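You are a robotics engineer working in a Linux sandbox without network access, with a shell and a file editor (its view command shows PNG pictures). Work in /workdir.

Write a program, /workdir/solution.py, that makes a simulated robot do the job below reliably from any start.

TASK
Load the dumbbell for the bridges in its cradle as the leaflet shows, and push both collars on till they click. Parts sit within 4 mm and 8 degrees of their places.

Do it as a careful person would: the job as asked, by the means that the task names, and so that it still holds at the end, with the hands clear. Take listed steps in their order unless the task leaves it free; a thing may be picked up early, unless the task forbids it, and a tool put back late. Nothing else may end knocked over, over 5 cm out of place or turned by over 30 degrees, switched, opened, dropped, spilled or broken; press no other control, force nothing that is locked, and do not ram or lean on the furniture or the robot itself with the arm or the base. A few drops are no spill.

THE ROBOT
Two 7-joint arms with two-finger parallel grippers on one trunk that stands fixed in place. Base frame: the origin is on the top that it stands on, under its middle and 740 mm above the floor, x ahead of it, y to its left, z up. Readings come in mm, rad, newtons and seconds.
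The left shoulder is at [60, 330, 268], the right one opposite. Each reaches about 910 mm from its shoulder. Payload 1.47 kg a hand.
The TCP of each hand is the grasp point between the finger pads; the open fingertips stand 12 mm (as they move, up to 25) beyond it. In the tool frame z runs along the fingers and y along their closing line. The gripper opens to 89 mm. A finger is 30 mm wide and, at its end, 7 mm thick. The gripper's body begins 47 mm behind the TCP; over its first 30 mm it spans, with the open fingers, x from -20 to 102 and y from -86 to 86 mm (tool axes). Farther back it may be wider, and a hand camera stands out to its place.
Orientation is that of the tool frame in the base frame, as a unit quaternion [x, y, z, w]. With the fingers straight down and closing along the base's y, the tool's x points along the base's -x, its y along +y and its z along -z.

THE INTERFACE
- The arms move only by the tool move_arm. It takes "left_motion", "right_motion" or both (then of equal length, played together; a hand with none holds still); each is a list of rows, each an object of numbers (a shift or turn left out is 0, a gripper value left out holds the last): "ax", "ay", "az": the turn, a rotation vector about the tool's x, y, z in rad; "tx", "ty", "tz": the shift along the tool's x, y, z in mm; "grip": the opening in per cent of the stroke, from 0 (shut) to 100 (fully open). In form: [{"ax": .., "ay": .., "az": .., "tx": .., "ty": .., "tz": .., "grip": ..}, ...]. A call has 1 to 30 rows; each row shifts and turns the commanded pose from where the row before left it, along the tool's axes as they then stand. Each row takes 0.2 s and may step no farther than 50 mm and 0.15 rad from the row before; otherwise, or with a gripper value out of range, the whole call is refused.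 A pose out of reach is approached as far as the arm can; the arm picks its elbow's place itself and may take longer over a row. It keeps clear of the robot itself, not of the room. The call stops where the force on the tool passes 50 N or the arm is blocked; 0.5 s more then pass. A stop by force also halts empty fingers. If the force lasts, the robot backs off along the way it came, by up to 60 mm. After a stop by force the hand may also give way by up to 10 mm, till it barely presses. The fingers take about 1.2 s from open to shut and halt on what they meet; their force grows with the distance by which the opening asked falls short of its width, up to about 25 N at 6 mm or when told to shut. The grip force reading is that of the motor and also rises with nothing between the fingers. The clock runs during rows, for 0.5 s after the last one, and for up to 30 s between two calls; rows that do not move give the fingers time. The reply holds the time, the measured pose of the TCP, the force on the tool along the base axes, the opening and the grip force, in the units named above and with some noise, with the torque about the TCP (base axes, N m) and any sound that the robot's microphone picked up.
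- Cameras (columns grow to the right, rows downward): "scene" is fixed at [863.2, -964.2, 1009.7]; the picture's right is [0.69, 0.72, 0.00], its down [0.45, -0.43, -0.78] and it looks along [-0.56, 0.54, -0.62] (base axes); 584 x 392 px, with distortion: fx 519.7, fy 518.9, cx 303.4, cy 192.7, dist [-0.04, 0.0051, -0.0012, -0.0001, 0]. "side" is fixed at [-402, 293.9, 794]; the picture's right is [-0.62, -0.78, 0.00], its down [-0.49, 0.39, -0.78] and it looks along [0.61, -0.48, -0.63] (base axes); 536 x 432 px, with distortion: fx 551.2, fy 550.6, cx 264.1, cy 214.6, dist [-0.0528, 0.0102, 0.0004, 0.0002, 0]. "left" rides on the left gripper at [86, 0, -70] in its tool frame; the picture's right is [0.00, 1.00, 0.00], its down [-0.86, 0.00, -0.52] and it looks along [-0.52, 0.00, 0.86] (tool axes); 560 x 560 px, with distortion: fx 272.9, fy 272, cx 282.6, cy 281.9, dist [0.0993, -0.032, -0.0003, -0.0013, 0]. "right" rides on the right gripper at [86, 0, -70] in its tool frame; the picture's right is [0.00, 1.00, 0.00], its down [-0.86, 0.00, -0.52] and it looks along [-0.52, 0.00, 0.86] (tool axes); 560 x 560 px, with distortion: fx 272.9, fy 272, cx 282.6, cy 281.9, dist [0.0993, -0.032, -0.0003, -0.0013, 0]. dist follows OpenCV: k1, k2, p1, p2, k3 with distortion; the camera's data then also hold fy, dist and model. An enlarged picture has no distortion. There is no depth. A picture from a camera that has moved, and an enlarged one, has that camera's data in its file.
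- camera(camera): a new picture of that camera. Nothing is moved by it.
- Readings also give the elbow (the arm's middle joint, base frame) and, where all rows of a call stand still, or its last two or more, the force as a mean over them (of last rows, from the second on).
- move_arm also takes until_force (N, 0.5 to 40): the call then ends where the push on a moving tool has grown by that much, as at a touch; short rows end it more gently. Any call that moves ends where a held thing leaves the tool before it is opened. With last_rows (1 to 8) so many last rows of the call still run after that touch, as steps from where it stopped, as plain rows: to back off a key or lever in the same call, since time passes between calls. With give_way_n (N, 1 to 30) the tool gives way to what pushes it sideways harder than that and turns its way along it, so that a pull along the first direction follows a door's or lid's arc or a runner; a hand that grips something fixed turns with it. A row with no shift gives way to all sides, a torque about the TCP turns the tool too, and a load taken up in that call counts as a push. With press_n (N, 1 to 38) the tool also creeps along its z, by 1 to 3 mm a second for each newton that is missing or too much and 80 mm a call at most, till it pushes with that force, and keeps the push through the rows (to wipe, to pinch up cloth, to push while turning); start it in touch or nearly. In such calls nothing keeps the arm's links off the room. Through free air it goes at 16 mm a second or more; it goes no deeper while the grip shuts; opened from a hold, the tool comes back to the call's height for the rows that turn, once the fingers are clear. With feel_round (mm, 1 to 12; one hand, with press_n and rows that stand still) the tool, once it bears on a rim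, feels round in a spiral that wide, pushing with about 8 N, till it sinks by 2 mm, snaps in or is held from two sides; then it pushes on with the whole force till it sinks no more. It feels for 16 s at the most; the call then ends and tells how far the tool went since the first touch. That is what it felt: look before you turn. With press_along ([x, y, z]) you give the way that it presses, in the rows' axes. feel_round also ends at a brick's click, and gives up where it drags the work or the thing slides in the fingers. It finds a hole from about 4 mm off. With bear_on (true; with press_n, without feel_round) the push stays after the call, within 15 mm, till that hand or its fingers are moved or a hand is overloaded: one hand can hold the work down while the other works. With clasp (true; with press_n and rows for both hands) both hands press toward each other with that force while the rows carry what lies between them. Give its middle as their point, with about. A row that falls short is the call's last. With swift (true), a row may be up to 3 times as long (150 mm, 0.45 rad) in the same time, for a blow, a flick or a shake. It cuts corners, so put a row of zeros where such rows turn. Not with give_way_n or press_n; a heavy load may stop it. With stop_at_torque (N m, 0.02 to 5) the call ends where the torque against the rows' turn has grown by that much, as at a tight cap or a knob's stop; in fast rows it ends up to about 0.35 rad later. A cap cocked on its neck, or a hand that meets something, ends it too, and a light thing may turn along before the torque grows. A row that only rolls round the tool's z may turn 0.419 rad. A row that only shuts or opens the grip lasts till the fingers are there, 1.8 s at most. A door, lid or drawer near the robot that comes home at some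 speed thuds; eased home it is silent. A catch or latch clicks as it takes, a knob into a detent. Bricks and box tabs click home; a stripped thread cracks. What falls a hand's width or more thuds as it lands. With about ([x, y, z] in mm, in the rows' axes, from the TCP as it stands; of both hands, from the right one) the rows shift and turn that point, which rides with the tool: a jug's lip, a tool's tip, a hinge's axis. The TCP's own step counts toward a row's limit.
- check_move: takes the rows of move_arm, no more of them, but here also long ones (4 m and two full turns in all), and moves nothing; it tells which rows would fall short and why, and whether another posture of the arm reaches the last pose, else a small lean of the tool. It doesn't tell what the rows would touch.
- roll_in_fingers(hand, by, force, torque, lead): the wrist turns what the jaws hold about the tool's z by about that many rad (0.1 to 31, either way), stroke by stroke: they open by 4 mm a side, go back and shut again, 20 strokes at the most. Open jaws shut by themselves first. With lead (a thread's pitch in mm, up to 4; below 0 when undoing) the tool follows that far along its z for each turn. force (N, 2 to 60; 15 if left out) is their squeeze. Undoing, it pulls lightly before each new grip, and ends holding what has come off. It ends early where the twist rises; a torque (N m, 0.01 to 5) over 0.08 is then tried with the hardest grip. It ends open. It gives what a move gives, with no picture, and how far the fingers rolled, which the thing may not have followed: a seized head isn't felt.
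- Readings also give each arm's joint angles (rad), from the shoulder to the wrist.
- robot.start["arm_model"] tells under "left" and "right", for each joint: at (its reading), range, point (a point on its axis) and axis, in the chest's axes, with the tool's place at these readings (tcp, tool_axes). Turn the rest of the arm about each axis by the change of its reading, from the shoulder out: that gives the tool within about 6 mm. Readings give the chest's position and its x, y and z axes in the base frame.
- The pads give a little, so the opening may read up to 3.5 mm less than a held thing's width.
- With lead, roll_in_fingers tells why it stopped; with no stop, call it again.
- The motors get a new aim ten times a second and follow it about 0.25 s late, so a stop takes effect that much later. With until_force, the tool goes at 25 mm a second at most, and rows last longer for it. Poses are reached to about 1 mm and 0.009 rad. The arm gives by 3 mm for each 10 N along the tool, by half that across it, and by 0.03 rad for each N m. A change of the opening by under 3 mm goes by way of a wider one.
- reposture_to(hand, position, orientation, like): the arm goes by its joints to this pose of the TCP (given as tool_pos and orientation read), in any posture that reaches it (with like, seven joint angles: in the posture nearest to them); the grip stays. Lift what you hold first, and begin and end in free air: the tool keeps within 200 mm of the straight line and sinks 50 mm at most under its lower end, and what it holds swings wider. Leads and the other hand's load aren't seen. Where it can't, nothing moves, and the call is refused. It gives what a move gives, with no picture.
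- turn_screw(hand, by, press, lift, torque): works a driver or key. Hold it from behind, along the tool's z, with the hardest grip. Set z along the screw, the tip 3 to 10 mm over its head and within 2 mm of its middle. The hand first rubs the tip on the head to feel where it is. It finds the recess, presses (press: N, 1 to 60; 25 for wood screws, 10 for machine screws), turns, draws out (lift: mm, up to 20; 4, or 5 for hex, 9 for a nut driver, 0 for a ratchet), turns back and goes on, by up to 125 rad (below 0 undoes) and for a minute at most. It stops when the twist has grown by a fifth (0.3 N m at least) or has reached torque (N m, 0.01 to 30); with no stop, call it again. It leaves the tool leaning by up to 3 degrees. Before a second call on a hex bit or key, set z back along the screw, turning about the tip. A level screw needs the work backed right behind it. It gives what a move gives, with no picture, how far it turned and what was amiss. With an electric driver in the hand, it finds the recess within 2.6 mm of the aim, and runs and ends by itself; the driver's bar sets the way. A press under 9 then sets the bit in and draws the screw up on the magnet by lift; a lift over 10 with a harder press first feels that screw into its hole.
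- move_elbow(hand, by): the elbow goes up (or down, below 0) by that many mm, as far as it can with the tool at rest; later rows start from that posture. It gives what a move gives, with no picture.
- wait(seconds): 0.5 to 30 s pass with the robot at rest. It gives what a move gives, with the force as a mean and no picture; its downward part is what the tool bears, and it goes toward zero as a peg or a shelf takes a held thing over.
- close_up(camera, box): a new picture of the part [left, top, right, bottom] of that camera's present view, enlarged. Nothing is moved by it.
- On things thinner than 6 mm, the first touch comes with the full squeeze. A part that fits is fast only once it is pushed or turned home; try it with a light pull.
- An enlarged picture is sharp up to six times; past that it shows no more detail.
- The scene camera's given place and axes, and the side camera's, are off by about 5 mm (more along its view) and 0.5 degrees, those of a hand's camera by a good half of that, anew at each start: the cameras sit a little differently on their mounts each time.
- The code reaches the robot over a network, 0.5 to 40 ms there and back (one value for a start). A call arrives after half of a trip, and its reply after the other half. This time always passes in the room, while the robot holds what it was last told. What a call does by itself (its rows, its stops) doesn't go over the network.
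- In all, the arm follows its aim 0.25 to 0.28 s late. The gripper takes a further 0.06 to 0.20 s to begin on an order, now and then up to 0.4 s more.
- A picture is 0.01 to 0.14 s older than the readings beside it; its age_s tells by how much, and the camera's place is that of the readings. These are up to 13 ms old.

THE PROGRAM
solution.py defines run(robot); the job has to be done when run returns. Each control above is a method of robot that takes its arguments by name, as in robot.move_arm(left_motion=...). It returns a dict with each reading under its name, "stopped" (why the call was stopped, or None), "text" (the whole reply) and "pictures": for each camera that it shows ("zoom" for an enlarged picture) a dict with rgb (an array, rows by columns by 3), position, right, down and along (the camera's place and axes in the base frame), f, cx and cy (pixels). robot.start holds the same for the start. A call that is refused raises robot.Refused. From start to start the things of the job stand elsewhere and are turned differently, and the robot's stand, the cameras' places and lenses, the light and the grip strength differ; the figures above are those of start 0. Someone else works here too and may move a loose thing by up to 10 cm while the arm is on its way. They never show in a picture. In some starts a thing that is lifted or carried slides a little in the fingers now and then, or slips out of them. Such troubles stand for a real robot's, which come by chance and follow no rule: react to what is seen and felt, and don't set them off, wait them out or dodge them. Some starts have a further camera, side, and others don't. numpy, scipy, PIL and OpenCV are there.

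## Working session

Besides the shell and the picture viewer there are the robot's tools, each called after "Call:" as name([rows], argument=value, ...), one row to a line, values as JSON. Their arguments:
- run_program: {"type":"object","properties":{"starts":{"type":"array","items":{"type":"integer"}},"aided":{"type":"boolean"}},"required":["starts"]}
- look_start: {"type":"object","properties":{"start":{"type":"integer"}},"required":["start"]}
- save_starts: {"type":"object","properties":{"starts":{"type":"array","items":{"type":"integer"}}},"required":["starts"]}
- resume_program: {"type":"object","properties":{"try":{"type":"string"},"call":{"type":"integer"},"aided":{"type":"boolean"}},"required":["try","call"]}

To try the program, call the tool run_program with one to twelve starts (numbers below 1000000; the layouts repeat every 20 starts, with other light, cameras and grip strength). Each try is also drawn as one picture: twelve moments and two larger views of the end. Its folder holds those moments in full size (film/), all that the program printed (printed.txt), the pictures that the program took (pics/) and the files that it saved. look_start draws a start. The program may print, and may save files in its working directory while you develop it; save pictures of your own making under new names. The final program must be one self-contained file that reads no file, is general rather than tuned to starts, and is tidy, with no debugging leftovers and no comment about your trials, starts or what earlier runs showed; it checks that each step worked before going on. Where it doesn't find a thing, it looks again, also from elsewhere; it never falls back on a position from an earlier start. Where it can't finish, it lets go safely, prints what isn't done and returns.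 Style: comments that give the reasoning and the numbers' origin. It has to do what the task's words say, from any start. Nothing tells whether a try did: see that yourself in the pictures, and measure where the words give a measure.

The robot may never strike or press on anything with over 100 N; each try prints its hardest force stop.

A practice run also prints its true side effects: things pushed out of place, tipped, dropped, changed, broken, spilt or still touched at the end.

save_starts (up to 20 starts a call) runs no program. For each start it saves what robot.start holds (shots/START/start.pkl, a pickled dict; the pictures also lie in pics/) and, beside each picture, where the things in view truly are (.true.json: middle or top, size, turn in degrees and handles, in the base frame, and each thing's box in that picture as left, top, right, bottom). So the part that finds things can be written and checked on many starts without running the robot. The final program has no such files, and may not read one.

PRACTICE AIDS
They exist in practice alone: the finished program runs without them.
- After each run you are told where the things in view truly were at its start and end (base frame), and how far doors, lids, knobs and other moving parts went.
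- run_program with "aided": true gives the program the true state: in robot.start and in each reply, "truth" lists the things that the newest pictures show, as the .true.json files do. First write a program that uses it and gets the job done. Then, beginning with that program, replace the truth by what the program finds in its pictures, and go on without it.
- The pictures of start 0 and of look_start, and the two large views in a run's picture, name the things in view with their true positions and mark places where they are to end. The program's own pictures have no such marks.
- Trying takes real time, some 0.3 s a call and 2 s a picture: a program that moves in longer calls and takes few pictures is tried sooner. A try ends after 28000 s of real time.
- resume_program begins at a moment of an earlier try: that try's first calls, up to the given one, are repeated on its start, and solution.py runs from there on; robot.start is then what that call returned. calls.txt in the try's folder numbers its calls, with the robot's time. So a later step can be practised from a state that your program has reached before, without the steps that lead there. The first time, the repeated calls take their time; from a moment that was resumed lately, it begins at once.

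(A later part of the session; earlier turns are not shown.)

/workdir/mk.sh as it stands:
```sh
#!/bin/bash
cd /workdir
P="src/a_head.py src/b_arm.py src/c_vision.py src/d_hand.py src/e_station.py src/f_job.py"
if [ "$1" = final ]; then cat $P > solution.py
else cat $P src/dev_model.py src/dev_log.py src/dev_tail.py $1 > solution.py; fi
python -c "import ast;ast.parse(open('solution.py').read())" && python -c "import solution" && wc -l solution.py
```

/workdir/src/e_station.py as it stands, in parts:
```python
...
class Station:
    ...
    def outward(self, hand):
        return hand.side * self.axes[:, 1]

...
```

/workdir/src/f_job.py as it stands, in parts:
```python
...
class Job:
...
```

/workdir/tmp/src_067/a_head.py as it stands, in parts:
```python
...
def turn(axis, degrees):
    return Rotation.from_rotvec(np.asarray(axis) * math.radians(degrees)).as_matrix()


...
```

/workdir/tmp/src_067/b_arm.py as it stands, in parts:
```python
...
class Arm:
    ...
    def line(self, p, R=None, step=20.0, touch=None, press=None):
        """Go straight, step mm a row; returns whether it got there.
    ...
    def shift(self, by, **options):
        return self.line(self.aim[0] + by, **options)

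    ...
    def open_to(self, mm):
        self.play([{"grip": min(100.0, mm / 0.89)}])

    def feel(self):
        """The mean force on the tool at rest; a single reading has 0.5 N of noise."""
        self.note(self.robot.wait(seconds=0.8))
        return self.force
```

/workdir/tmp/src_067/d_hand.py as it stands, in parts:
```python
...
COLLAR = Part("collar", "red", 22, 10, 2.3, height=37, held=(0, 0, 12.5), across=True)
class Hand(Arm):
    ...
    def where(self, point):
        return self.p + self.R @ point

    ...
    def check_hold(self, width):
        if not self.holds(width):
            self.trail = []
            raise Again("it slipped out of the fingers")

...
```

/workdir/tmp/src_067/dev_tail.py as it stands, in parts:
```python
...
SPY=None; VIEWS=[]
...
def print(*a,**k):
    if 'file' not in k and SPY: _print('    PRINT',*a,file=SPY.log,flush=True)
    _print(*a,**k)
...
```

```bash
cd /workdir && grep -v close_up runs/070_start528/log.txt | cut -c1-215 | sed -n 12,92p
```

```text
14 172s move l [234.3, 224.9, 200.0] F [0.5, 0.4, -0.1] M [0.01, 0.0, 0.05] w 7.5 q [-0.19 -0.97  0.53  2.74  0.44  1.5   1.59] W339  
15 178s repo l [174.9, 191.0, 102.5] F [-0.3, 0.6, -0.6] M [-0.02, 0.0, -0.02] w 7.5 q [ 0.07 -0.53  0.45  2.87  0.53  1.27 -2.85] W388  
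16 179s move l [157.2, 188.8, 72.4] F [0.6, 0.2, -0.2] M [-0.01, 0.03, 0.01] w 7.5 q [ 0.11 -0.48  0.49  2.95  0.6   1.15 -2.86] W386  
17 181s move l [137.3, 184.5, 38.0] F [-0.1, 0.9, -0.9] M [-0.01, 0.0, 0.01] w 7.5 q [ 0.17 -0.38  0.55  3.01  0.7   0.98 -2.87] W378  
      changed [('large', 139, 185, 5, 68, 180)]
18 182s move l [137.9, 184.6, 34.5] F [0.1, -0.2, -0.4] M [0.01, 0.0, 0.01] w 7.5 q [ 0.17 -0.35  0.55  3.01  0.71  0.96 -2.88] W377 stopped in row 4 (left hand): UNTIL; the commanded pose now lies on the row's line
      changed [('large', 140, 175, 6, 67, 180)]
19 184s move l [141.3, 165.1, 32.8] F [-1.1, 1.9, 1.7] M [0.0, 0.03, 0.0] w 7.8 q [ 0.19 -0.28  0.58  2.96  0.72  0.92 -2.84] W370  
      changed [('large', 155, 137, 6, 71, 180)]
20 188s move l [157.5, 127.6, 31.9] F [-0.3, 2.4, 1.0] M [0.07, 0.0, -0.01] w 7.8 q [ 0.2  -0.14  0.62  2.85  0.69  0.86 -2.75] W358  
      changed [('large', 189, 115, 6, 76, 180)]
21 191s move l [194.9, 110.8, 32.3] F [0.0, 0.9, 1.0] M [0.0, 0.03, 0.04] w 7.8 q [ 0.15 -0.01  0.59  2.73  0.56  0.85 -2.7 ] W357  
      changed [('large', 238, 103, 6, 78, 180), ('leaflet', 671, 0, 133, 90, 0)]
22 195s move l [245.0, 103.0, 33.5] F [-2.0, 0.0, 3.5] M [0.01, 0.07, -0.03] w 7.2 q [ 0.11  0.12  0.53  2.58  0.42  0.87 -2.66] W362  
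      changed [('large', 239, 102, 6, 78, 180)]
23 197s move l [245.5, 102.4, 62.9] F [1.4, 0.6, 0.4] M [0.0, -0.02, -0.02] w 7.7 q [ 0.11  0.02  0.53  2.57  0.44  0.98 -2.65] W366  
24 198s repo l [245.4, 103.0, 190.2] F [-0.1, -0.2, 0.0] M [0.01, 0.01, 0.0] w 7.7 q [-0.1  -0.33  0.66  2.42  0.51  1.46 -2.67] W364  
25 200s move l [245.5, 103.0, 190.2] F [0.1, -0.2, -0.8] M [0.03, 0.01, 0.01] w 29.6 q [-0.1  -0.33  0.66  2.42  0.51  1.46 -2.67] W364  
      changed [('leaflet', 671, 0, 133, 90, 0)]
26 202s repo l [245.8, 65.9, 161.9] F [0.0, 0.1, -1.0] M [0.0, -0.02, -0.01] w 29.6 q [ 0.08 -0.39  0.7   2.52  0.5   1.16 -1.77] W363  
27 204s repo l [246.8, 28.8, 134.5] F [-0.7, 0.4, 0.7] M [0.01, -0.01, 0.02] w 29.6 q [ 0.57 -0.27  0.45  2.59  0.16  0.81 -0.68] W373  
28 205s move l [245.6, 28.1, 64.0] F [0.2, 0.1, 0.4] M [0.01, -0.01, 0.01] w 29.6 q [ 0.54 -0.07  0.49  2.65  0.06  0.55 -0.59] W338  
29 206s move l [246.4, 29.2, 63.9] F [-0.4, 0.6, -0.6] M [-0.02, 0.0, 0.01] w 29.6 q [ 0.54 -0.07  0.49  2.66  0.06  0.55 -0.59] W339  
30 206s move l [247.1, 28.2, 65.2] F [0.6, 0.5, 0.1] M [0.04, -0.01, -0.01] w 29.6 q [ 0.54 -0.07  0.49  2.65  0.06  0.55 -0.59] W339  
31 209s move l [246.9, 26.8, 26.2] F [-0.3, -0.5, -0.3] M [0.01, 0.02, 0.0] w 29.6 q [ 0.53  0.08  0.47  2.66 -0.1   0.41 -0.48] W319  
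32 210s move l [247.2, 27.9, 25.9] F [-0.6, -0.1, 0.9] M [0.01, 0.02, 0.03] w 29.6 q [ 0.53  0.08  0.47  2.67 -0.1   0.41 -0.48] W319  
33 210s move l [247.1, 28.2, 25.1] F [0.4, -0.7, 0.7] M [0.0, 0.01, 0.0] w 29.6 q [ 0.53  0.08  0.47  2.67 -0.1   0.41 -0.48] W319  
      changed [('large', 241, 117, 6, 76, 180)]
34 213s move l [246.4, 55.6, 25.2] F [0.2, -2.2, 0.3] M [0.02, 0.0, 0.02] w 29.6 q [ 0.5   0.01  0.47  2.75 -0.01  0.38 -0.59] W333 stopped in row 12 (left hand): UNTIL; the commanded pose now lies on the row's line
      changed [('large', 241, 118, 6, 77, 180)]
35 214s move l [247.5, 56.0, 25.8] F [-0.8, -11.8, -3.0] M [-0.26, -0.03, 0.19] w 29.6 q [ 0.5   0.    0.47  2.76  0.01  0.36 -0.61] W334  
      changed [('large', 242, 118, 13, 77, 170)]
36 216s move l [247.9, 56.5, 41.6] F [0.7, -12.7, -0.6] M [-0.35, 0.01, 0.22] w 29.6 q [ 0.51 -0.07  0.47  2.76  0.09  0.42 -0.67] W343  
      changed [('large', 241, 119, 21, 76, 160)]
37 217s move l [247.4, 59.6, 57.5] F [-0.1, -11.4, -0.4] M [-0.23, 0.01, 0.17] w 29.6 q [ 0.53 -0.14  0.46  2.76  0.14  0.49 -0.71] W353  
      changed [('large', 242, 122, 27, 75, 150)]
38 218s move l [247.8, 65.0, 71.1] F [-0.4, -8.5, 1.7] M [-0.16, 0.07, 0.15] w 29.6 q [ 0.54 -0.2   0.44  2.76  0.17  0.56 -0.74] W364  
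      changed [('large', 241, 129, 36, 72, 135)]
39 220s move l [247.6, 78.9, 90.1] F [-0.1, -7.3, 4.3] M [-0.09, 0.06, 0.1] w 29.6 q [ 0.55 -0.31  0.41  2.78  0.21  0.64 -0.8 ] W384  
      changed [('large', 241, 140, 44, 62, 116)]
40 222s move l [246.0, 100.8, 101.4] F [-0.7, -1.4, -0.9] M [-0.02, -0.03, 0.04] w 29.6 q [ 0.56 -0.41  0.36  2.82  0.22  0.72 -0.84] W404  
      changed [('large', 242, 150, 47, 44, 102)]
41 224s move l [246.3, 119.8, 109.6] F [-0.4, -0.8, -0.2] M [-0.03, -0.02, -0.03] w 29.6 q [ 0.56 -0.49  0.32  2.85  0.22  0.77 -0.89] W422  
      changed [('large', 242, 160, 47, -11, 88)]
42 225s move l [246.7, 141.6, 113.2] F [-0.6, -0.6, 0.8] M [-0.01, 0.01, 0.02] w 29.6 q [ 0.55 -0.57  0.28  2.9   0.21  0.81 -0.94] W437  
      changed [('large', 242, 158, 47, 0, 90)]
43 227s move l [246.5, 142.9, 139.4] F [0.0, -0.1, 0.4] M [0.04, 0.0, 0.01] w 29.6 q [ 0.54 -0.65  0.26  2.86  0.2   0.92 -0.94] W450  
44 228s repo l [246.5, 141.8, 164.8] F [0.1, -0.2, 0.3] M [0.0, -0.01, 0.0] w 29.6 q [-0.03 -0.91  0.77  2.77  0.63  1.2  -1.31] W350  
45 230s repo l [246.4, 142.1, 190.0] F [-0.5, 0.2, -0.8] M [0.02, -0.03, 0.01] w 29.6 q [-0.02 -0.94  0.7   2.72  0.58  1.28 -1.31] W356  
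    PRINT x: the large plate first had to be moved to where it can be gripped
46 231s move l [245.9, 142.4, 189.6] F [0.1, -0.2, 0.0] M [-0.02, 0.02, -0.01] w 39.4 q [-0.02 -0.94  0.7   2.72  0.58  1.28 -1.31] W357  
47 231s move l [245.9, 142.4, 189.6] F [-0.2, -0.2, 0.1] M [0.02, 0.01, 0.02] w 39.4 q [-0.02 -0.94  0.7   2.72  0.58  1.28 -1.31] W357  
48 234s repo l [299.3, 250.7, 260.3] F [-0.3, -0.1, 0.7] M [-0.04, 0.01, 0.0] w 39.4 q [-0.34 -0.73  0.47  2.47  0.31  1.53 -0.04] W334  
49 235s wait l [299.3, 250.2, 260.2] F [-0.6, 0.3, 0.0] M [0.02, -0.03, -0.01] w 39.4 q [-0.34 -0.73  0.47  2.47  0.31  1.53 -0.04] W334  
51 237s repo l [267.1, 178.9, 229.8] F [0.3, 1.1, -0.8] M [0.03, -0.02, -0.01] w 39.4 q [-0.22 -0.79  0.61  2.54  0.45  1.49 -0.67] W336  
52 238s repo l [234.4, 107.9, 199.4] F [0.0, 0.3, 1.4] M [0.0, 0.0, 0.0] w 39.4 q [-0.03 -0.72  0.72  2.57  0.55  1.36 -1.23] W355  
53 240s wait l [234.4, 108.0, 199.6] F [0.3, 0.6, -0.2] M [0.0, 0.03, 0.02] w 39.4 q [-0.03 -0.72  0.72  2.57  0.55  1.36 -1.23] W355  
55 242s repo l [268.9, 143.2, 200.0] F [0.6, -0.1, -0.1] M [0.02, 0.02, 0.02] w 39.4 q [-0.12 -0.67  0.67  2.56  0.47  1.34  0.24] W350  
56 244s wait l [268.7, 143.3, 199.9] F [-0.1, -0.2, 0.8] M [0.01, -0.01, -0.01] w 39.4 q [-0.12 -0.67  0.67  2.56  0.47  1.34  0.24] W350  
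58 246s repo l [234.0, 178.1, 200.2] F [0.2, 0.3, 0.1] M [0.02, -0.01, 0.0] w 39.4 q [-0.14 -0.91  0.63  2.68  0.52  1.47  1.7 ] W342  
59 248s wait l [233.9, 178.1, 200.1] F [-0.8, 0.2, 0.2] M [0.01, 0.0, -0.03] w 39.4 q [-0.14 -0.91  0.63  2.68  0.52  1.47  1.7 ] W342  
    FIT locate v7 [242.52 157.98  46.26] moved [ 0.66  0.21 -0.74] axis [0. 1. 0.] share 0.84 [('large', [242.0, 158.0, 47.0], 0.0, 90)]
    FIT locate v7 [242.94 163.94  23.04] moved [ 1.08  6.16 17.54] axis [-0.02  0.62  0.79] share 0.09 [('large', [242.0, 158.0, 47.0], 0.0, 90)]
61 256s move l [233.9, 178.1, 200.1] F [0.1, 0.5, -0.3] M [-0.02, 0.02, -0.03] w 29.5 q [-0.14 -0.91  0.63  2.68  0.52  1.47  1.7 ] W342  
62 258s repo l [258.4, 157.8, 165.2] F [-0.5, 0.0, 1.0] M [0.0, 0.03, 0.0] w 29.5 q [-0.11 -0.65  0.68  2.65  0.49  1.27  0.21] W351  
63 260s wait l [258.4, 158.0, 165.2] F [-0.7, -0.1, 0.2] M [0.01, 0.02, 0.01] w 29.5 q [-0.11 -0.65  0.68  2.65  0.49  1.27  0.21] W351  
    FIT confirm v8 [243.28 158.    48.  ] moved [0.76 0.03 0.  ] axis [0. 1. 0.] share 0.99 [('large', [242.0, 158.0, 47.0], 0.0, 90)]
65 261s move l [251.7, 158.7, 131.7] F [0.3, -0.4, -0.1] M [0.05, -0.04, 0.03] w 29.5 q [-0.1  -0.61  0.72  2.73  0.53  1.16  0.21] W349  
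66 262s move l [251.5, 157.1, 130.7] F [-0.8, 0.2, -0.5] M [-0.01, -0.02, 0.01] w 29.5 q [-0.1  -0.6   0.73  2.73  0.53  1.16  0.21] W349  
67 262s move l [252.3, 157.9, 130.8] F [0.2, -0.5, 0.0] M [-0.02, 0.01, -0.02] w 29.5 q [-0.1  -0.6   0.73  2.73  0.53  1.16  0.21] W349  
68 264s move l [243.0, 158.6, 91.3] F [-0.2, 0.1, -0.6] M [-0.01, 0.0, 0.01] w 29.5 q [-0.09 -0.52  0.79  2.8   0.58  1.    0.21] W346  
69 266s move l [243.0, 158.5, 91.3] F [0.4, -0.3, 0.2] M [-0.04, 0.0, 0.0] w 10.9 q [-0.09 -0.52  0.79  2.81  0.58  1.    0.21] W346  
      changed [('large', 243, 158, 88, -2, 90)]
70 269s move l [244.1, 158.5, 131.8] F [-0.6, -0.1, -4.3] M [-0.01, -0.05, -0.01] w 10.9 q [-0.08 -0.64  0.72  2.75  0.55  1.18  0.21] W350  
      changed [('large', 243, 158, 87, -2, 90)]
71 270s wait l [244.1, 158.5, 131.6] F [0.2, 0.4, -3.9] M [0.03, -0.01, -0.03] w 10.9 q [-0.08 -0.64  0.72  2.75  0.55  1.18  0.21] W350  
    FIT part_in_hand v9 [243.49 158.68  87.16] moved [-0.88  0.02 -1.14] axis [-0. -1. -0.] share 0.95 [('large', [243.0, 158.0, 87.0], -2.0, 90)]
    FIT part_in_hand v9 [243.47 158.67  87.17] moved [11.97 -0.11 20.64] axis [-0. -1. -0.] share 0.95 [('large', [243.0, 158.0, 87.0], -2.0, 90)]
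      changed [('large', 239, 146, 87, -2, 90)]
73 272s move l [239.8, 146.5, 130.6] F [-0.7, 0.0, -5.5] M [0.0, 0.02, 0.0] w 10.9 q [-0.07 -0.63  0.75  2.73  0.56  1.17  0.24] W350  
74 273s wait l [240.0, 146.7, 130.7] F [0.4, 0.3, -5.2] M [-0.02, 0.01, 0.01] w 10.9 q [-0.07 -0.63  0.75  2.73  0.56  1.17  0.24] W350  
```

```bash
cd /workdir && cat > src/dev_topple.py <<'E'

# dev only: practise the recovery by letting parts topple near the sleeve's end
_thread=Job.thread
RNG=None; DONE=set()
def thread(self,hand,part,held,R,stop):
    global RNG
    if RNG is None: RNG=np.random.default_rng(int(abs(SPY.start['pictures']['left']['rgb'].astype(int).sum()))%100000)
    key=(hand.name,stop)
    if key not in DONE:
        DONE.add(key)
        if RNG.random()<(0.5 if part is not COLLAR else 0.3):
            st=self.station; out=st.outward(hand)
            c=hand.where(held)+(2+6*RNG.random())*out+st.axes[:,0]*RNG.uniform(-5,22)
            Rt=turn(st.axes[:,0],-hand.side*RNG.uniform(8,16))@R
            hand.line(c-Rt@held,Rt,step=4,touch=10)
            hand.open_to(hand.width+12); hand.feel(); hand.shift(-60*hand.R[:,2],step=15); hand.open_to(0)
            SPY.camera(camera=hand.name)
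            print('DROP',hand.name,part.name,'at',c.round(),[(t['name'].split()[0],*map(int,t['centre']),int(t['yaw']),t['tilt']) for t in SPY.truth if 'leaf' not in t['name'] and (t['tilt'] not in (89,90,91) or t['centre'][2] not in (37,43,53,60,61,62))],file=SPY.log)
            hand.check_hold(part.width)
    return _thread(self,hand,part,held,R,stop)
Job.thread=thread
E
./mk.sh src/dev_topple.py
```

```text
1401 solution.py
```

Call:
run_program(starts=[600,601,604,605,611,617], aided=true)

```text
start 600: the program ran to its end; ended at 949 s after 628 calls; force stops 0; side effects: none; picture: runs/071_start600/film.png
truly, at the start (base frame, mm): dumbbell bar middle [228.0, -86.0, 20.0], turned 168.0 degrees; large weight plate middle [248.0, 86.0, 53.0], turned 180.0 degrees; large weight plate middle [248.0, 132.0, 53.0], turned 180.0 degrees; small weight plate middle [247.0, 178.0, 43.0], turned 180.0 degrees; large weight plate middle [247.0, -286.0, 53.0], turned 180.0 degrees; large weight plate middle [247.0, -332.0, 53.0], turned 180.0 degrees; small weight plate middle [243.0, -378.0, 43.0], turned 0.0 degrees; lock collar middle [243.0, 224.0, 37.0], turned 180.0 degrees; lock collar middle [243.0, -424.0, 37.0], turned 0.0 degrees; leaflet middle [419.0, -132.0, 133.0], turned -89.0 degrees; leaflet middle [671.0, -100.0, 133.0], turned 90.0 degrees
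truly, at the end (base frame, mm): dumbbell bar middle [124.0, -100.0, 62.0], turned 180.0 degrees; large weight plate middle [124.0, -29.0, 60.0], turned 180.0 degrees; large weight plate middle [124.0, -18.0, 60.0], turned 180.0 degrees; small weight plate middle [124.0, -8.0, 60.0], turned 180.0 degrees; large weight plate middle [124.0, -170.0, 61.0], turned -180.0 degrees; large weight plate middle [124.0, -181.0, 60.0], turned -180.0 degrees; small weight plate middle [124.0, -191.0, 60.0], turned -180.0 degrees; lock collar middle [124.0, 8.0, 62.0], turned 180.0 degrees; lock collar middle [124.0, -208.0, 62.0], turned 180.0 degrees; leaflet middle [419.0, -132.0, 133.0], turned -89.0 degrees
the bar: the fingers did not close on it
the right large plate at 81 mm: it slipped out of the fingers
the right large plate at 81 mm: the large plate first had to be moved to where it can be gripped
the right small plate at 91 mm: it slipped out of the fingers
the right small plate at 91 mm: the small plate first had to be moved to where it can be gripped
the left collar at 106 mm: it slipped out of the fingers
the left collar at 106 mm: the collar first had to be moved to where it can be gripped
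The dumbbell is loaded, and both collars clicked.
calls 628 maxW 400

start 601: the program ran to its end; ended at 656 s after 425 calls; force stops 0; side effects: none; picture: runs/071_start601/film.png
truly, at the start (base frame, mm): dumbbell bar middle [240.0, -74.0, 20.0], turned 178.0 degrees; large weight plate middle [248.0, 136.0, 53.0], turned 180.0 degrees; large weight plate middle [248.0, 182.0, 53.0], turned 180.0 degrees; small weight plate middle [247.0, 228.0, 43.0], turned 180.0 degrees; large weight plate middle [247.0, -236.0, 53.0], turned 180.0 degrees; large weight plate middle [247.0, -282.0, 53.0], turned 180.0 degrees; small weight plate middle [243.0, -328.0, 43.0], turned 0.0 degrees; lock collar middle [243.0, 274.0, 37.0], turned 180.0 degrees; lock collar middle [243.0, -374.0, 37.0], turned 0.0 degrees; leaflet middle [415.0, -61.0, 133.0], turned -91.0 degrees; leaflet middle [671.0, -50.0, 133.0], turned 90.0 degrees
truly, at the end (base frame, mm): dumbbell bar middle [124.0, -48.0, 62.0], turned 180.0 degrees; large weight plate middle [124.0, 22.0, 60.0], turned 180.0 degrees; large weight plate middle [124.0, 34.0, 60.0], turned 180.0 degrees; small weight plate middle [124.0, 44.0, 60.0], turned 180.0 degrees; large weight plate middle [124.0, -119.0, 60.0], turned 180.0 degrees; large weight plate middle [124.0, -130.0, 60.0], turned 180.0 degrees; small weight plate middle [124.0, -140.0, 61.0], turned 180.0 degrees; lock collar middle [243.0, 274.0, 37.0], turned 180.0 degrees; lock collar middle [109.0, -165.0, 10.0], turned -27.0 degrees; leaflet middle [415.0, -61.0, 133.0], turned -91.0 degrees
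the left small plate at 91 mm: it slipped out of the fingers
the left small plate at 91 mm: the small plate first had to be moved to where it can be gripped
the right collar at 106 mm: it slipped out of the fingers
Stopped: the collar is where the fingers have no room. Not in place: the left collar at 106 mm, the right collar at 106 mm.
calls 425 maxW 401

start 604: the program ran to its end; ended at 1075 s after 676 calls; force stops 0; side effects: none; picture: runs/071_start604/film.png
truly, at the start (base frame, mm): dumbbell bar middle [272.0, 7.0, 20.0], turned -175.0 degrees; large weight plate middle [248.0, 186.0, 53.0], turned 180.0 degrees; large weight plate middle [248.0, 232.0, 53.0], turned -180.0 degrees; small weight plate middle [247.0, 278.0, 43.0], turned 180.0 degrees; large weight plate middle [248.0, -186.0, 53.0], turned 180.0 degrees; large weight plate middle [248.0, -232.0, 53.0], turned 180.0 degrees; small weight plate middle [243.0, -278.0, 43.0], turned 0.0 degrees; lock collar middle [243.0, 324.0, 37.0], turned 180.0 degrees; lock collar middle [243.0, -324.0, 37.0], turned 0.0 degrees; leaflet middle [416.0, 0.0, 133.0], turned -90.0 degrees; handle post middle [825.0, -338.0, 49.0], turned 90.0 degrees
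truly, at the end (base frame, mm): dumbbell bar middle [124.0, 1.0, 62.0], turned 180.0 degrees; large weight plate middle [125.0, 71.0, 60.0], turned 180.0 degrees; large weight plate middle [125.0, 82.0, 60.0], turned 180.0 degrees; small weight plate middle [125.0, 92.0, 60.0], turned 180.0 degrees; large weight plate middle [124.0, -70.0, 61.0], turned 0.0 degrees; large weight plate middle [124.0, -81.0, 61.0], turned 180.0 degrees; small weight plate middle [124.0, -91.0, 61.0], turned 0.0 degrees; lock collar middle [125.0, 108.0, 62.0], turned 0.0 degrees; lock collar middle [124.0, -107.0, 62.0], turned 180.0 degrees; leaflet middle [422.0, 0.0, 133.0], turned -89.0 degrees
the right large plate at 70 mm: it slipped out of the fingers
the right large plate at 70 mm: the fingers met something on their way in
the right large plate at 70 mm: the large plate first had to be moved to where it can be gripped
the right large plate at 81 mm: it slipped out of the fingers
the right large plate at 81 mm: the large plate first had to be moved to where it can be gripped
the left large plate at 81 mm: it slipped out of the fingers
the left large plate at 81 mm: the large plate first had to be moved to where it can be gripped
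the right small plate at 91 mm: it slipped out of the fingers
The dumbbell is loaded, and both collars clicked.
calls 676 maxW 448

start 605: the program ran to its end; ended at 769 s after 494 calls; force stops 0; side effects: bell collar right on the floor; picture: runs/071_start605/film.png
truly, at the start (base frame, mm): dumbbell bar middle [221.0, -78.0, 20.0], turned -173.0 degrees; large weight plate middle [248.0, 136.0, 53.0], turned 180.0 degrees; large weight plate middle [248.0, 182.0, 53.0], turned 180.0 degrees; small weight plate middle [247.0, 228.0, 43.0], turned 180.0 degrees; large weight plate middle [247.0, -236.0, 53.0], turned 180.0 degrees; large weight plate middle [247.0, -282.0, 53.0], turned 180.0 degrees; small weight plate middle [243.0, -328.0, 43.0], turned 0.0 degrees; lock collar middle [243.0, 274.0, 37.0], turned 180.0 degrees; lock collar middle [243.0, -374.0, 37.0], turned 0.0 degrees; leaflet middle [416.0, -50.0, 133.0], turned -90.0 degrees; leaflet middle [671.0, -50.0, 133.0], turned 90.0 degrees
truly, at the end (base frame, mm): dumbbell bar middle [124.0, -50.0, 62.0], turned 0.0 degrees; large weight plate middle [125.0, 21.0, 60.0], turned 180.0 degrees; large weight plate middle [125.0, 32.0, 60.0], turned 180.0 degrees; small weight plate middle [125.0, 42.0, 60.0], turned 180.0 degrees; large weight plate middle [124.0, -120.0, 60.0], turned 0.0 degrees; large weight plate middle [124.0, -131.0, 60.0], turned -180.0 degrees; small weight plate middle [124.0, -141.0, 60.0], turned 0.0 degrees; lock collar middle [243.0, 274.0, 37.0], turned 180.0 degrees; lock collar middle [-254.0, 147.0, -718.0], turned -82.0 degrees; leaflet middle [422.0, -51.0, 133.0], turned -89.0 degrees
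the bar: it slipped out of the fingers
the right large plate at 70 mm: it slipped out of the fingers
the right large plate at 70 mm: the large plate first had to be moved to where it can be gripped
the right small plate at 91 mm: it slipped out of the fingers
the right small plate at 91 mm: it slipped out of the fingers
the right collar at 106 mm: it slipped out of the fingers
Stopped: no collar is to be found on the right side. Not in place: the left collar at 106 mm, the right collar at 106 mm.
calls 494 maxW 370

start 611: the program ran to its end; ended at 441 s after 271 calls; force stops 0; side effects: none; picture: runs/071_start611/film.png
truly, at the start (base frame, mm): dumbbell bar middle [234.0, 34.0, 20.0], turned -164.0 degrees; large weight plate middle [248.0, 186.0, 53.0], turned 180.0 degrees; large weight plate middle [248.0, 232.0, 53.0], turned -180.0 degrees; small weight plate middle [247.0, 278.0, 43.0], turned 180.0 degrees; large weight plate middle [248.0, -186.0, 53.0], turned 180.0 degrees; large weight plate middle [248.0, -232.0, 53.0], turned 180.0 degrees; small weight plate middle [243.0, -278.0, 43.0], turned 0.0 degrees; lock collar middle [243.0, 324.0, 37.0], turned 180.0 degrees; lock collar middle [243.0, -324.0, 37.0], turned 0.0 degrees; leaflet middle [416.0, 0.0, 133.0], turned -90.0 degrees; leaflet middle [671.0, 0.0, 133.0], turned 90.0 degrees
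truly, at the end (base frame, mm): dumbbell bar middle [124.0, -2.0, 62.0], turned 180.0 degrees; large weight plate middle [124.0, 69.0, 60.0], turned 180.0 degrees; large weight plate middle [248.0, 232.0, 53.0], turned -180.0 degrees; small weight plate middle [247.0, 278.0, 43.0], turned 180.0 degrees; large weight plate middle [120.0, -275.0, 6.0], turned 100.0 degrees; large weight plate middle [248.0, -230.0, 53.0], turned -129.0 degrees; small weight plate middle [243.0, -278.0, 43.0], turned 0.0 degrees; lock collar middle [243.0, 324.0, 37.0], turned 180.0 degrees; lock collar middle [243.0, -324.0, 37.0], turned 0.0 degrees; leaflet middle [416.0, 0.0, 133.0], turned -90.0 degrees
the left large plate at 70 mm: it slipped out of the fingers
the left large plate at 70 mm: the large plate first had to be moved to where it can be gripped
the right large plate at 70 mm: it slipped out of the fingers
the right large plate at 70 mm: the large plate is not at the rack
Stopped: the large plate is where the fingers have no room. Not in place: the right large plate at 70 mm, the left large plate at 81 mm, the right large plate at 81 mm, the left small plate at 91 mm, the right small plate at 91 mm, the left collar at 106 mm, the right collar at 106 mm.
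calls 271 maxW 449

start 617: the program ran to its end; ended at 960 s after 626 calls; force stops 0; side effects: none; picture: runs/071_start617/film.png
truly, at the start (base frame, mm): dumbbell bar middle [221.0, -67.0, 20.0], turned -161.0 degrees; large weight plate middle [248.0, 86.0, 53.0], turned 180.0 degrees; large weight plate middle [248.0, 132.0, 53.0], turned -180.0 degrees; small weight plate middle [247.0, 178.0, 43.0], turned 180.0 degrees; large weight plate middle [248.0, -286.0, 53.0], turned 180.0 degrees; large weight plate middle [248.0, -332.0, 53.0], turned 180.0 degrees; small weight plate middle [243.0, -378.0, 43.0], turned 0.0 degrees; lock collar middle [243.0, 224.0, 37.0], turned 180.0 degrees; lock collar middle [243.0, -424.0, 37.0], turned 0.0 degrees; leaflet middle [418.0, -86.0, 133.0], turned -91.0 degrees
truly, at the end (base frame, mm): dumbbell bar middle [124.0, -99.0, 62.0], turned 0.0 degrees; large weight plate middle [124.0, -28.0, 60.0], turned 180.0 degrees; large weight plate middle [124.0, -17.0, 60.0], turned 180.0 degrees; small weight plate middle [124.0, -7.0, 61.0], turned 0.0 degrees; large weight plate middle [124.0, -169.0, 60.0], turned -180.0 degrees; large weight plate middle [124.0, -180.0, 61.0], turned -180.0 degrees; small weight plate middle [124.0, -190.0, 60.0], turned -180.0 degrees; lock collar middle [124.0, 9.0, 62.0], turned 0.0 degrees; lock collar middle [124.0, -206.0, 62.0], turned 180.0 degrees; leaflet middle [418.0, -86.0, 133.0], turned -91.0 degrees
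the bar: it slipped out of the fingers
the left large plate at 70 mm: it slipped out of the fingers
the left large plate at 70 mm: the fingers met something on their way in
the left large plate at 70 mm: the large plate first had to be moved to where it can be gripped
the right large plate at 70 mm: it slipped out of the fingers
the left small plate at 91 mm: it slipped out of the fingers
the left small plate at 91 mm: the small plate first had to be moved to where it can be gripped
The dumbbell is loaded, and both collars clicked.
calls 626 maxW 409
```

```bash
cd /workdir && for s in 600 601 604 605 611 617; do echo "== $s"; grep "^DROP\|PRINT\|FIT locate\|hardest" runs/071_start$s/log.txt | grep -v "share 0.[0-3]" | cut -c1-200 | awk '!/hardest/ || !seen++'; done
```

```text
== 600
    PRINT the bar: the fingers did not close on it
DROP right large plate at [ 142. -249.   61.] [('large', 134, -259, 46, 114, 111)]
    PRINT the right large plate at 81 mm: it slipped out of the fingers
    FIT locate v30 [ 134.09 -259.84   45.1 ] moved [-0.31 -1.48  1.1 ] axis [0.17 0.92 0.37] share 0.86 [('large', [134.0, -259.0, 45.0], 112.0, 111)]
    PRINT the right large plate at 81 mm: the large plate first had to be moved to where it can be gripped
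    FIT locate v35 [ 285.13 -230.54   45.88] moved [ 0.92  1.05 -1.12] axis [0. 1. 0.] share 0.90 [('large', [285.0, -230.0, 47.0], 180.0, 90)]
DROP right small plate at [ 134. -250.   63.] [('small', 116, -260, 37, 42, 103)]
    PRINT the right small plate at 91 mm: it slipped out of the fingers
    FIT locate v54 [ 114.89 -260.57   36.  ] moved [ 0.09  1.01 -2.  ] axis [0.11 0.97 0.22] share 0.84 [('small', [115.0, -260.0, 37.0], 42.0, 103)]
    PRINT the right small plate at 91 mm: the small plate first had to be moved to where it can be gripped
    FIT locate v59 [ 254.45 -230.54   37.17] moved [-0.92  0.46 -0.83] axis [-0.  1. -0.] share 0.93 [('small', [254.0, -230.0, 38.0], 0.0, 90)]
DROP left collar at [134.  54.  60.] [('lock', 128, 89, 10, 110, 180)]
    PRINT the left collar at 106 mm: it slipped out of the fingers
    FIT locate v74 [127.35  88.08   9.49] moved [ 0.34 -0.29 -1.51] axis [0.03 0.   1.  ] share 0.93 [('lock', [128.0, 89.0, 10.0], 110.0, 180)]
    FIT locate v74 [127.36  88.08   9.5 ] moved [ 0.35 -0.29 -0.5 ] axis [0.03 0.   1.  ] share 0.94 [('lock', [128.0, 89.0, 10.0], 110.0, 180)]
    PRINT the left collar at 106 mm: the collar first had to be moved to where it can be gripped
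    FIT locate v79 [235.94  10.79  21.4 ] moved [1.29 1.11 1.4 ] axis [-0.01  1.   -0.  ] share 1.00 [('lock', [236.0, 12.0, 22.0], -180.0, 90)]
    FIT locate v79 [235.92   9.21  21.29] moved [ 1.27 -0.47 11.29] axis [ 0.08 -0.57  0.82] share 0.45 [('lock', [236.0, 12.0, 22.0], -180.0, 90)]
    PRINT The dumbbell is loaded, and both collars clicked.
    PRINT calls 628 maxW 400
== 601
DROP left small plate at [136. 100.  61.] [('small', 154, 119, 5, 168, 0)]
    PRINT the left small plate at 91 mm: it slipped out of the fingers
    FIT locate v36 [152.98 119.02   3.  ] moved [-1.1  -0.51 -2.  ] axis [-0.02  0.    1.  ] share 0.92 [('small', [154.0, 119.0, 5.0], 168.0, 0)]
    FIT locate v36 [152.98 119.01   3.  ] moved [-1.1  -0.51 -1.5 ] axis [-0.01  0.    1.  ] share 0.92 [('small', [154.0, 119.0, 5.0], 168.0, 0)]
    PRINT the left small plate at 91 mm: the small plate first had to be moved to where it can be gripped
    FIT locate v41 [246.07  60.47  35.94] moved [0.26 0.38 0.94] axis [-0.01  1.   -0.  ] share 0.98 [('small', [246.0, 61.0, 37.0], -179.0, 90)]
DROP right collar at [ 123. -204.   62.] [('lock', 109, -165, 10, -27, 0)]
    PRINT the right collar at 106 mm: it slipped out of the fingers
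    FIT locate v56 [ 108.55 -164.83    8.93] moved [0.52 2.07 0.93] axis [0.01 0.01 1.  ] share 0.53 [('lock', [109.0, -165.0, 10.0], -27.0, 0)]
    FIT locate v56 [ 108.52 -164.85    8.86] moved [ 0.5   2.05 -1.14] axis [0.01 0.   1.  ] share 0.53 [('lock', [109.0, -165.0, 10.0], -27.0, 0)]
    PRINT Stopped: the collar is where the fingers have no room. Not in place: the left collar at 106 mm, the right collar at 106 mm.
    PRINT calls 425 maxW 401
== 604
DROP right large plate at [ 140. -148.   61.] [('large', 141, -188, 6, 101, 180)]
    PRINT the right large plate at 70 mm: it slipped out of the fingers
    FIT locate v24 [ 140.44 -187.2     5.02] moved [ 1.12 -0.5   0.02] axis [-0. -0.  1.] share 0.83 [('large', [141.0, -188.0, 6.0], 101.0, 180)]
    FIT locate v24 [ 140.43 -187.2     5.02] moved [ 1.12 -0.5  -0.48] axis [-0. -0.  1.] share 0.83 [('large', [141.0, -188.0, 6.0], 101.0, 180)]
    PRINT the right large plate at 70 mm: the fingers met something on their way in
    FIT locate v28 [ 140.31 -187.09    5.01] moved [ 0.7  -0.34  0.01] axis [-0.01 -0.    1.  ] share 0.84 [('large', [141.0, -188.0, 6.0], 101.0, 180)]
    FIT locate v28 [ 140.32 -187.08    5.  ] moved [ 0.71 -0.33 -0.5 ] axis [-0.01 -0.    1.  ] share 0.83 [('large', [141.0, -188.0, 6.0], 101.0, 180)]
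    PRINT the right large plate at 70 mm: the large plate first had to be moved to where it can be gripped
    FIT locate v32 [ 245.99 -162.03   47.56] moved [-0.68  4.28  0.56] axis [0.   0.99 0.1 ] share 0.85 [('large', [246.0, -162.0, 48.0], -78.0, 84)]
DROP right large plate at [ 145. -147.   61.] [('large', 147, -193, 6, 101, 180)]
    PRINT the right large plate at 81 mm: it slipped out of the fingers
    FIT locate v43 [ 145.63 -192.2     4.67] moved [ 1.   -1.18 -0.33] axis [-0.01 -0.    1.  ] share 0.76 [('large', [147.0, -193.0, 6.0], 101.0, 180)]
    FIT locate v43 [ 145.63 -192.19    4.68] moved [ 0.99 -1.17 -0.82] axis [-0.01 -0.    1.  ] share 0.76 [('large', [147.0, -193.0, 6.0], 101.0, 180)]
    PRINT the right large plate at 81 mm: the large plate first had to be moved to where it can be gripped
    FIT locate v47 [ 182.8  -157.72   47.49] moved [-0.61 -0.01  0.49] axis [-0.01  1.   -0.  ] share 0.92 [('large', [184.0, -158.0, 48.0], -179.0, 90)]
DROP left large plate at [139. 149.  60.] [('large', 143, 208, 6, -166, 0)]
    PRINT the left large plate at 81 mm: it slipped out of the fingers
    FIT locate v58 [142.44 207.28   6.68] moved [ 0.05 -0.43  1.68] axis [-0.05 -0.01  1.  ] share 0.72 [('large', [143.0, 208.0, 6.0], -166.0, 0)]
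    FIT locate v58 [142.44 207.38   6.74] moved [ 0.05 -0.34  1.24] axis [-0.05 -0.    1.  ] share 0.72 [('large', [143.0, 208.0, 6.0], -166.0, 0)]
    PRINT the left large plate at 81 mm: the large plate first had to be moved to where it can be gripped
    FIT locate v62 [245.38 158.24  46.81] moved [ 1.25  0.16 -0.19] axis [-0.01  1.    0.  ] share 0.81 [('large', [245.0, 158.0, 47.0], 180.0, 90)]
DROP right small plate at [ 145. -149.   61.] []
    PRINT the right small plate at 91 mm: it slipped out of the fingers
    FIT locate v77 [ 136.62 -142.02   36.76] moved [ 0.19 -0.32 -1.24] axis [ 0.04  1.   -0.  ] share 0.86 [('small', [138.0, -143.0, 37.0], -2.0, 90)]
    PRINT The dumbbell is loaded, and both collars clicked.
    PRINT calls 676 maxW 448
== 605
    PRINT the bar: it slipped out of the fingers
DROP right large plate at [ 122. -199.   61.] [('large', 128, -227, 6, 76, 180)]
    PRINT the right large plate at 70 mm: it slipped out of the fingers
    FIT locate v27 [ 127.7  -226.83    5.03] moved [ 1.71 -1.32  0.03] axis [-0.01 -0.    1.  ] share 0.82 [('large', [128.0, -227.0, 6.0], 76.0, 180)]
    FIT locate v27 [ 127.78 -226.84    5.06] moved [ 1.79 -1.33 -0.44] axis [-0.01 -0.    1.  ] share 0.83 [('large', [128.0, -227.0, 6.0], 76.0, 180)]
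    PRINT the right large plate at 70 mm: the large plate first had to be moved to where it can be gripped
    FIT locate v31 [ 253.66 -207.36   46.29] moved [-0.91  1.37 -0.71] axis [-0.  1.  0.] share 0.83 [('large', [254.0, -208.0, 47.0], 0.0, 90)]
DROP right small plate at [ 143. -199.   63.] [('small', 133, -194, 37, -30, 82)]
    PRINT the right small plate at 91 mm: it slipped out of the fingers
    FIT locate v54 [ 132.98 -192.89   36.69] moved [ 3.13 -2.22  1.69] axis [-0.06  0.99 -0.14] share 0.89 [('small', [133.0, -194.0, 37.0], -30.0, 82)]
    PRINT the right small plate at 91 mm: it slipped out of the fingers
    FIT locate v59 [ 146.89 -190.86   37.03] moved [ 0.35  0.86 -0.97] axis [-0.13  0.98 -0.14] share 0.91 [('small', [147.0, -191.0, 37.0], -26.0, 82)]
DROP right collar at [ 140. -206.   62.] [('lock', -254, 147, -718, -82, 90)]
    PRINT the right collar at 106 mm: it slipped out of the fingers
    PRINT Stopped: no collar is to be found on the right side. Not in place: the left collar at 106 mm, the right collar at 106 mm.
    PRINT calls 494 maxW 370
== 611
DROP left large plate at [134. 149.  61.] [('large', 136, 188, 6, -102, 0)]
    PRINT the left large plate at 70 mm: it slipped out of the fingers
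    FIT locate v19 [134.68 188.02   6.55] moved [ 1.56 -1.    1.55] axis [-0.06 -0.01  1.  ] share 0.78 [('large', [136.0, 188.0, 6.0], -102.0, 0)]
    FIT locate v19 [134.64 188.1    6.59] moved [ 1.52 -0.92  1.09] axis [-0.06 -0.01  1.  ] share 0.79 [('large', [136.0, 188.0, 6.0], -102.0, 0)]
    PRINT the left large plate at 70 mm: the large plate first had to be moved to where it can be gripped
    FIT locate v23 [250.37 159.72  46.14] moved [-0.4  -0.49 -0.86] axis [-0.  1.  0.] share 0.81 [('large', [251.0, 159.0, 47.0], -180.0, 90)]
DROP right large plate at [ 125. -149.   60.] [('large', 128, -190, 6, 102, 180)]
    PRINT the right large plate at 70 mm: it slipped out of the fingers
    FIT locate v35 [ 126.65 -189.88    5.49] moved [-0.96 -0.08 -2.51] axis [-0.02 -0.03  1.  ] share 0.72 [('large', [128.0, -190.0, 6.0], 102.0, 180)]
    FIT locate v35 [ 126.66 -189.88    5.48] moved [-0.95 -0.08 -0.02] axis [-0.02 -0.03  1.  ] share 0.71 [('large', [128.0, -190.0, 6.0], 102.0, 180)]
    PRINT the right large plate at 70 mm: the large plate is not at the rack
    FIT locate v39 [ 118.83 -274.82    4.18] moved [ 0.62  0.82 -0.82] axis [-0.01 -0.02  1.  ] share 0.68 [('large', [120.0, -275.0, 6.0], 100.0, 180)]
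    FIT locate v39 [ 118.83 -274.82    4.18] moved [ 0.63  0.82 -1.32] axis [-0.01 -0.02  1.  ] share 0.68 [('large', [120.0, -275.0, 6.0], 100.0, 180)]
    PRINT Stopped: the large plate is where the fingers have no room. Not in place: the right large plate at 70 mm, the left large plate at 81 mm, the right large plate at 81 mm, the left small plate 
    PRINT calls 271 maxW 449
== 617
    PRINT the bar: it slipped out of the fingers
DROP left large plate at [142.  48.  61.] [('large', 145, 88, 6, -101, 0)]
    PRINT the left large plate at 70 mm: it slipped out of the fingers
    FIT locate v22 [143.78  87.91   5.79] moved [-1.09 -1.49  0.79] axis [-0.06 -0.01  1.  ] share 0.76 [('large', [145.0, 88.0, 6.0], -101.0, 0)]
    FIT locate v22 [143.77  87.88   5.81] moved [-1.1  -1.52  0.31] axis [-0.06 -0.    1.  ] share 0.79 [('large', [145.0, 88.0, 6.0], -101.0, 0)]
    PRINT the left large plate at 70 mm: the fingers met something on their way in
    FIT locate v26 [143.69  87.88   5.71] moved [-0.86  1.15  0.71] axis [-0.05 -0.    1.  ] share 0.76 [('large', [145.0, 88.0, 6.0], -101.0, 0)]
    FIT locate v26 [143.72  87.87   5.74] moved [-0.84  1.14  0.24] axis [-0.05 -0.    1.  ] share 0.76 [('large', [145.0, 88.0, 6.0], -101.0, 0)]
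    PRINT the left large plate at 70 mm: the large plate first had to be moved to where it can be gripped
    FIT locate v30 [247.95  59.76  46.29] moved [-0.64 -0.74 -0.71] axis [-0.  1.  0.] share 0.85 [('large', [248.0, 59.0, 47.0], 180.0, 90)]
    PRINT the right large plate at 70 mm: it slipped out of the fingers
    FIT locate v41 [ 284.91 -244.93   46.79] moved [ 0.39  1.66 -0.21] axis [-0.01  1.    0.  ] share 0.92 [('large', [284.0, -245.0, 47.0], -180.0, 90)]
DROP left small plate at [145.  46.  60.] [('small', 151, 92, 5, -104, 0)]
    PRINT the left small plate at 91 mm: it slipped out of the fingers
    FIT locate v60 [150.52  91.94   3.52] moved [ 1.11 -1.83  1.52] axis [-0.02 -0.    1.  ] share 0.91 [('small', [151.0, 92.0, 5.0], -104.0, 0)]
    FIT locate v60 [150.52  91.95   3.5 ] moved [ 1.11 -1.82 -1.  ] axis [-0.02  0.    1.  ] share 0.91 [('small', [151.0, 92.0, 5.0], -104.0, 0)]
    PRINT the left small plate at 91 mm: the small plate first had to be moved to where it can be gripped
    FIT locate v65 [241.46  11.34  37.51] moved [ 0.53 -0.22 -0.49] axis [-0.04  1.    0.  ] share 0.96 [('small', [241.0, 11.0, 38.0], 3.0, 90)]
    PRINT The dumbbell is loaded, and both collars clicked.
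    PRINT calls 626 maxW 409
```

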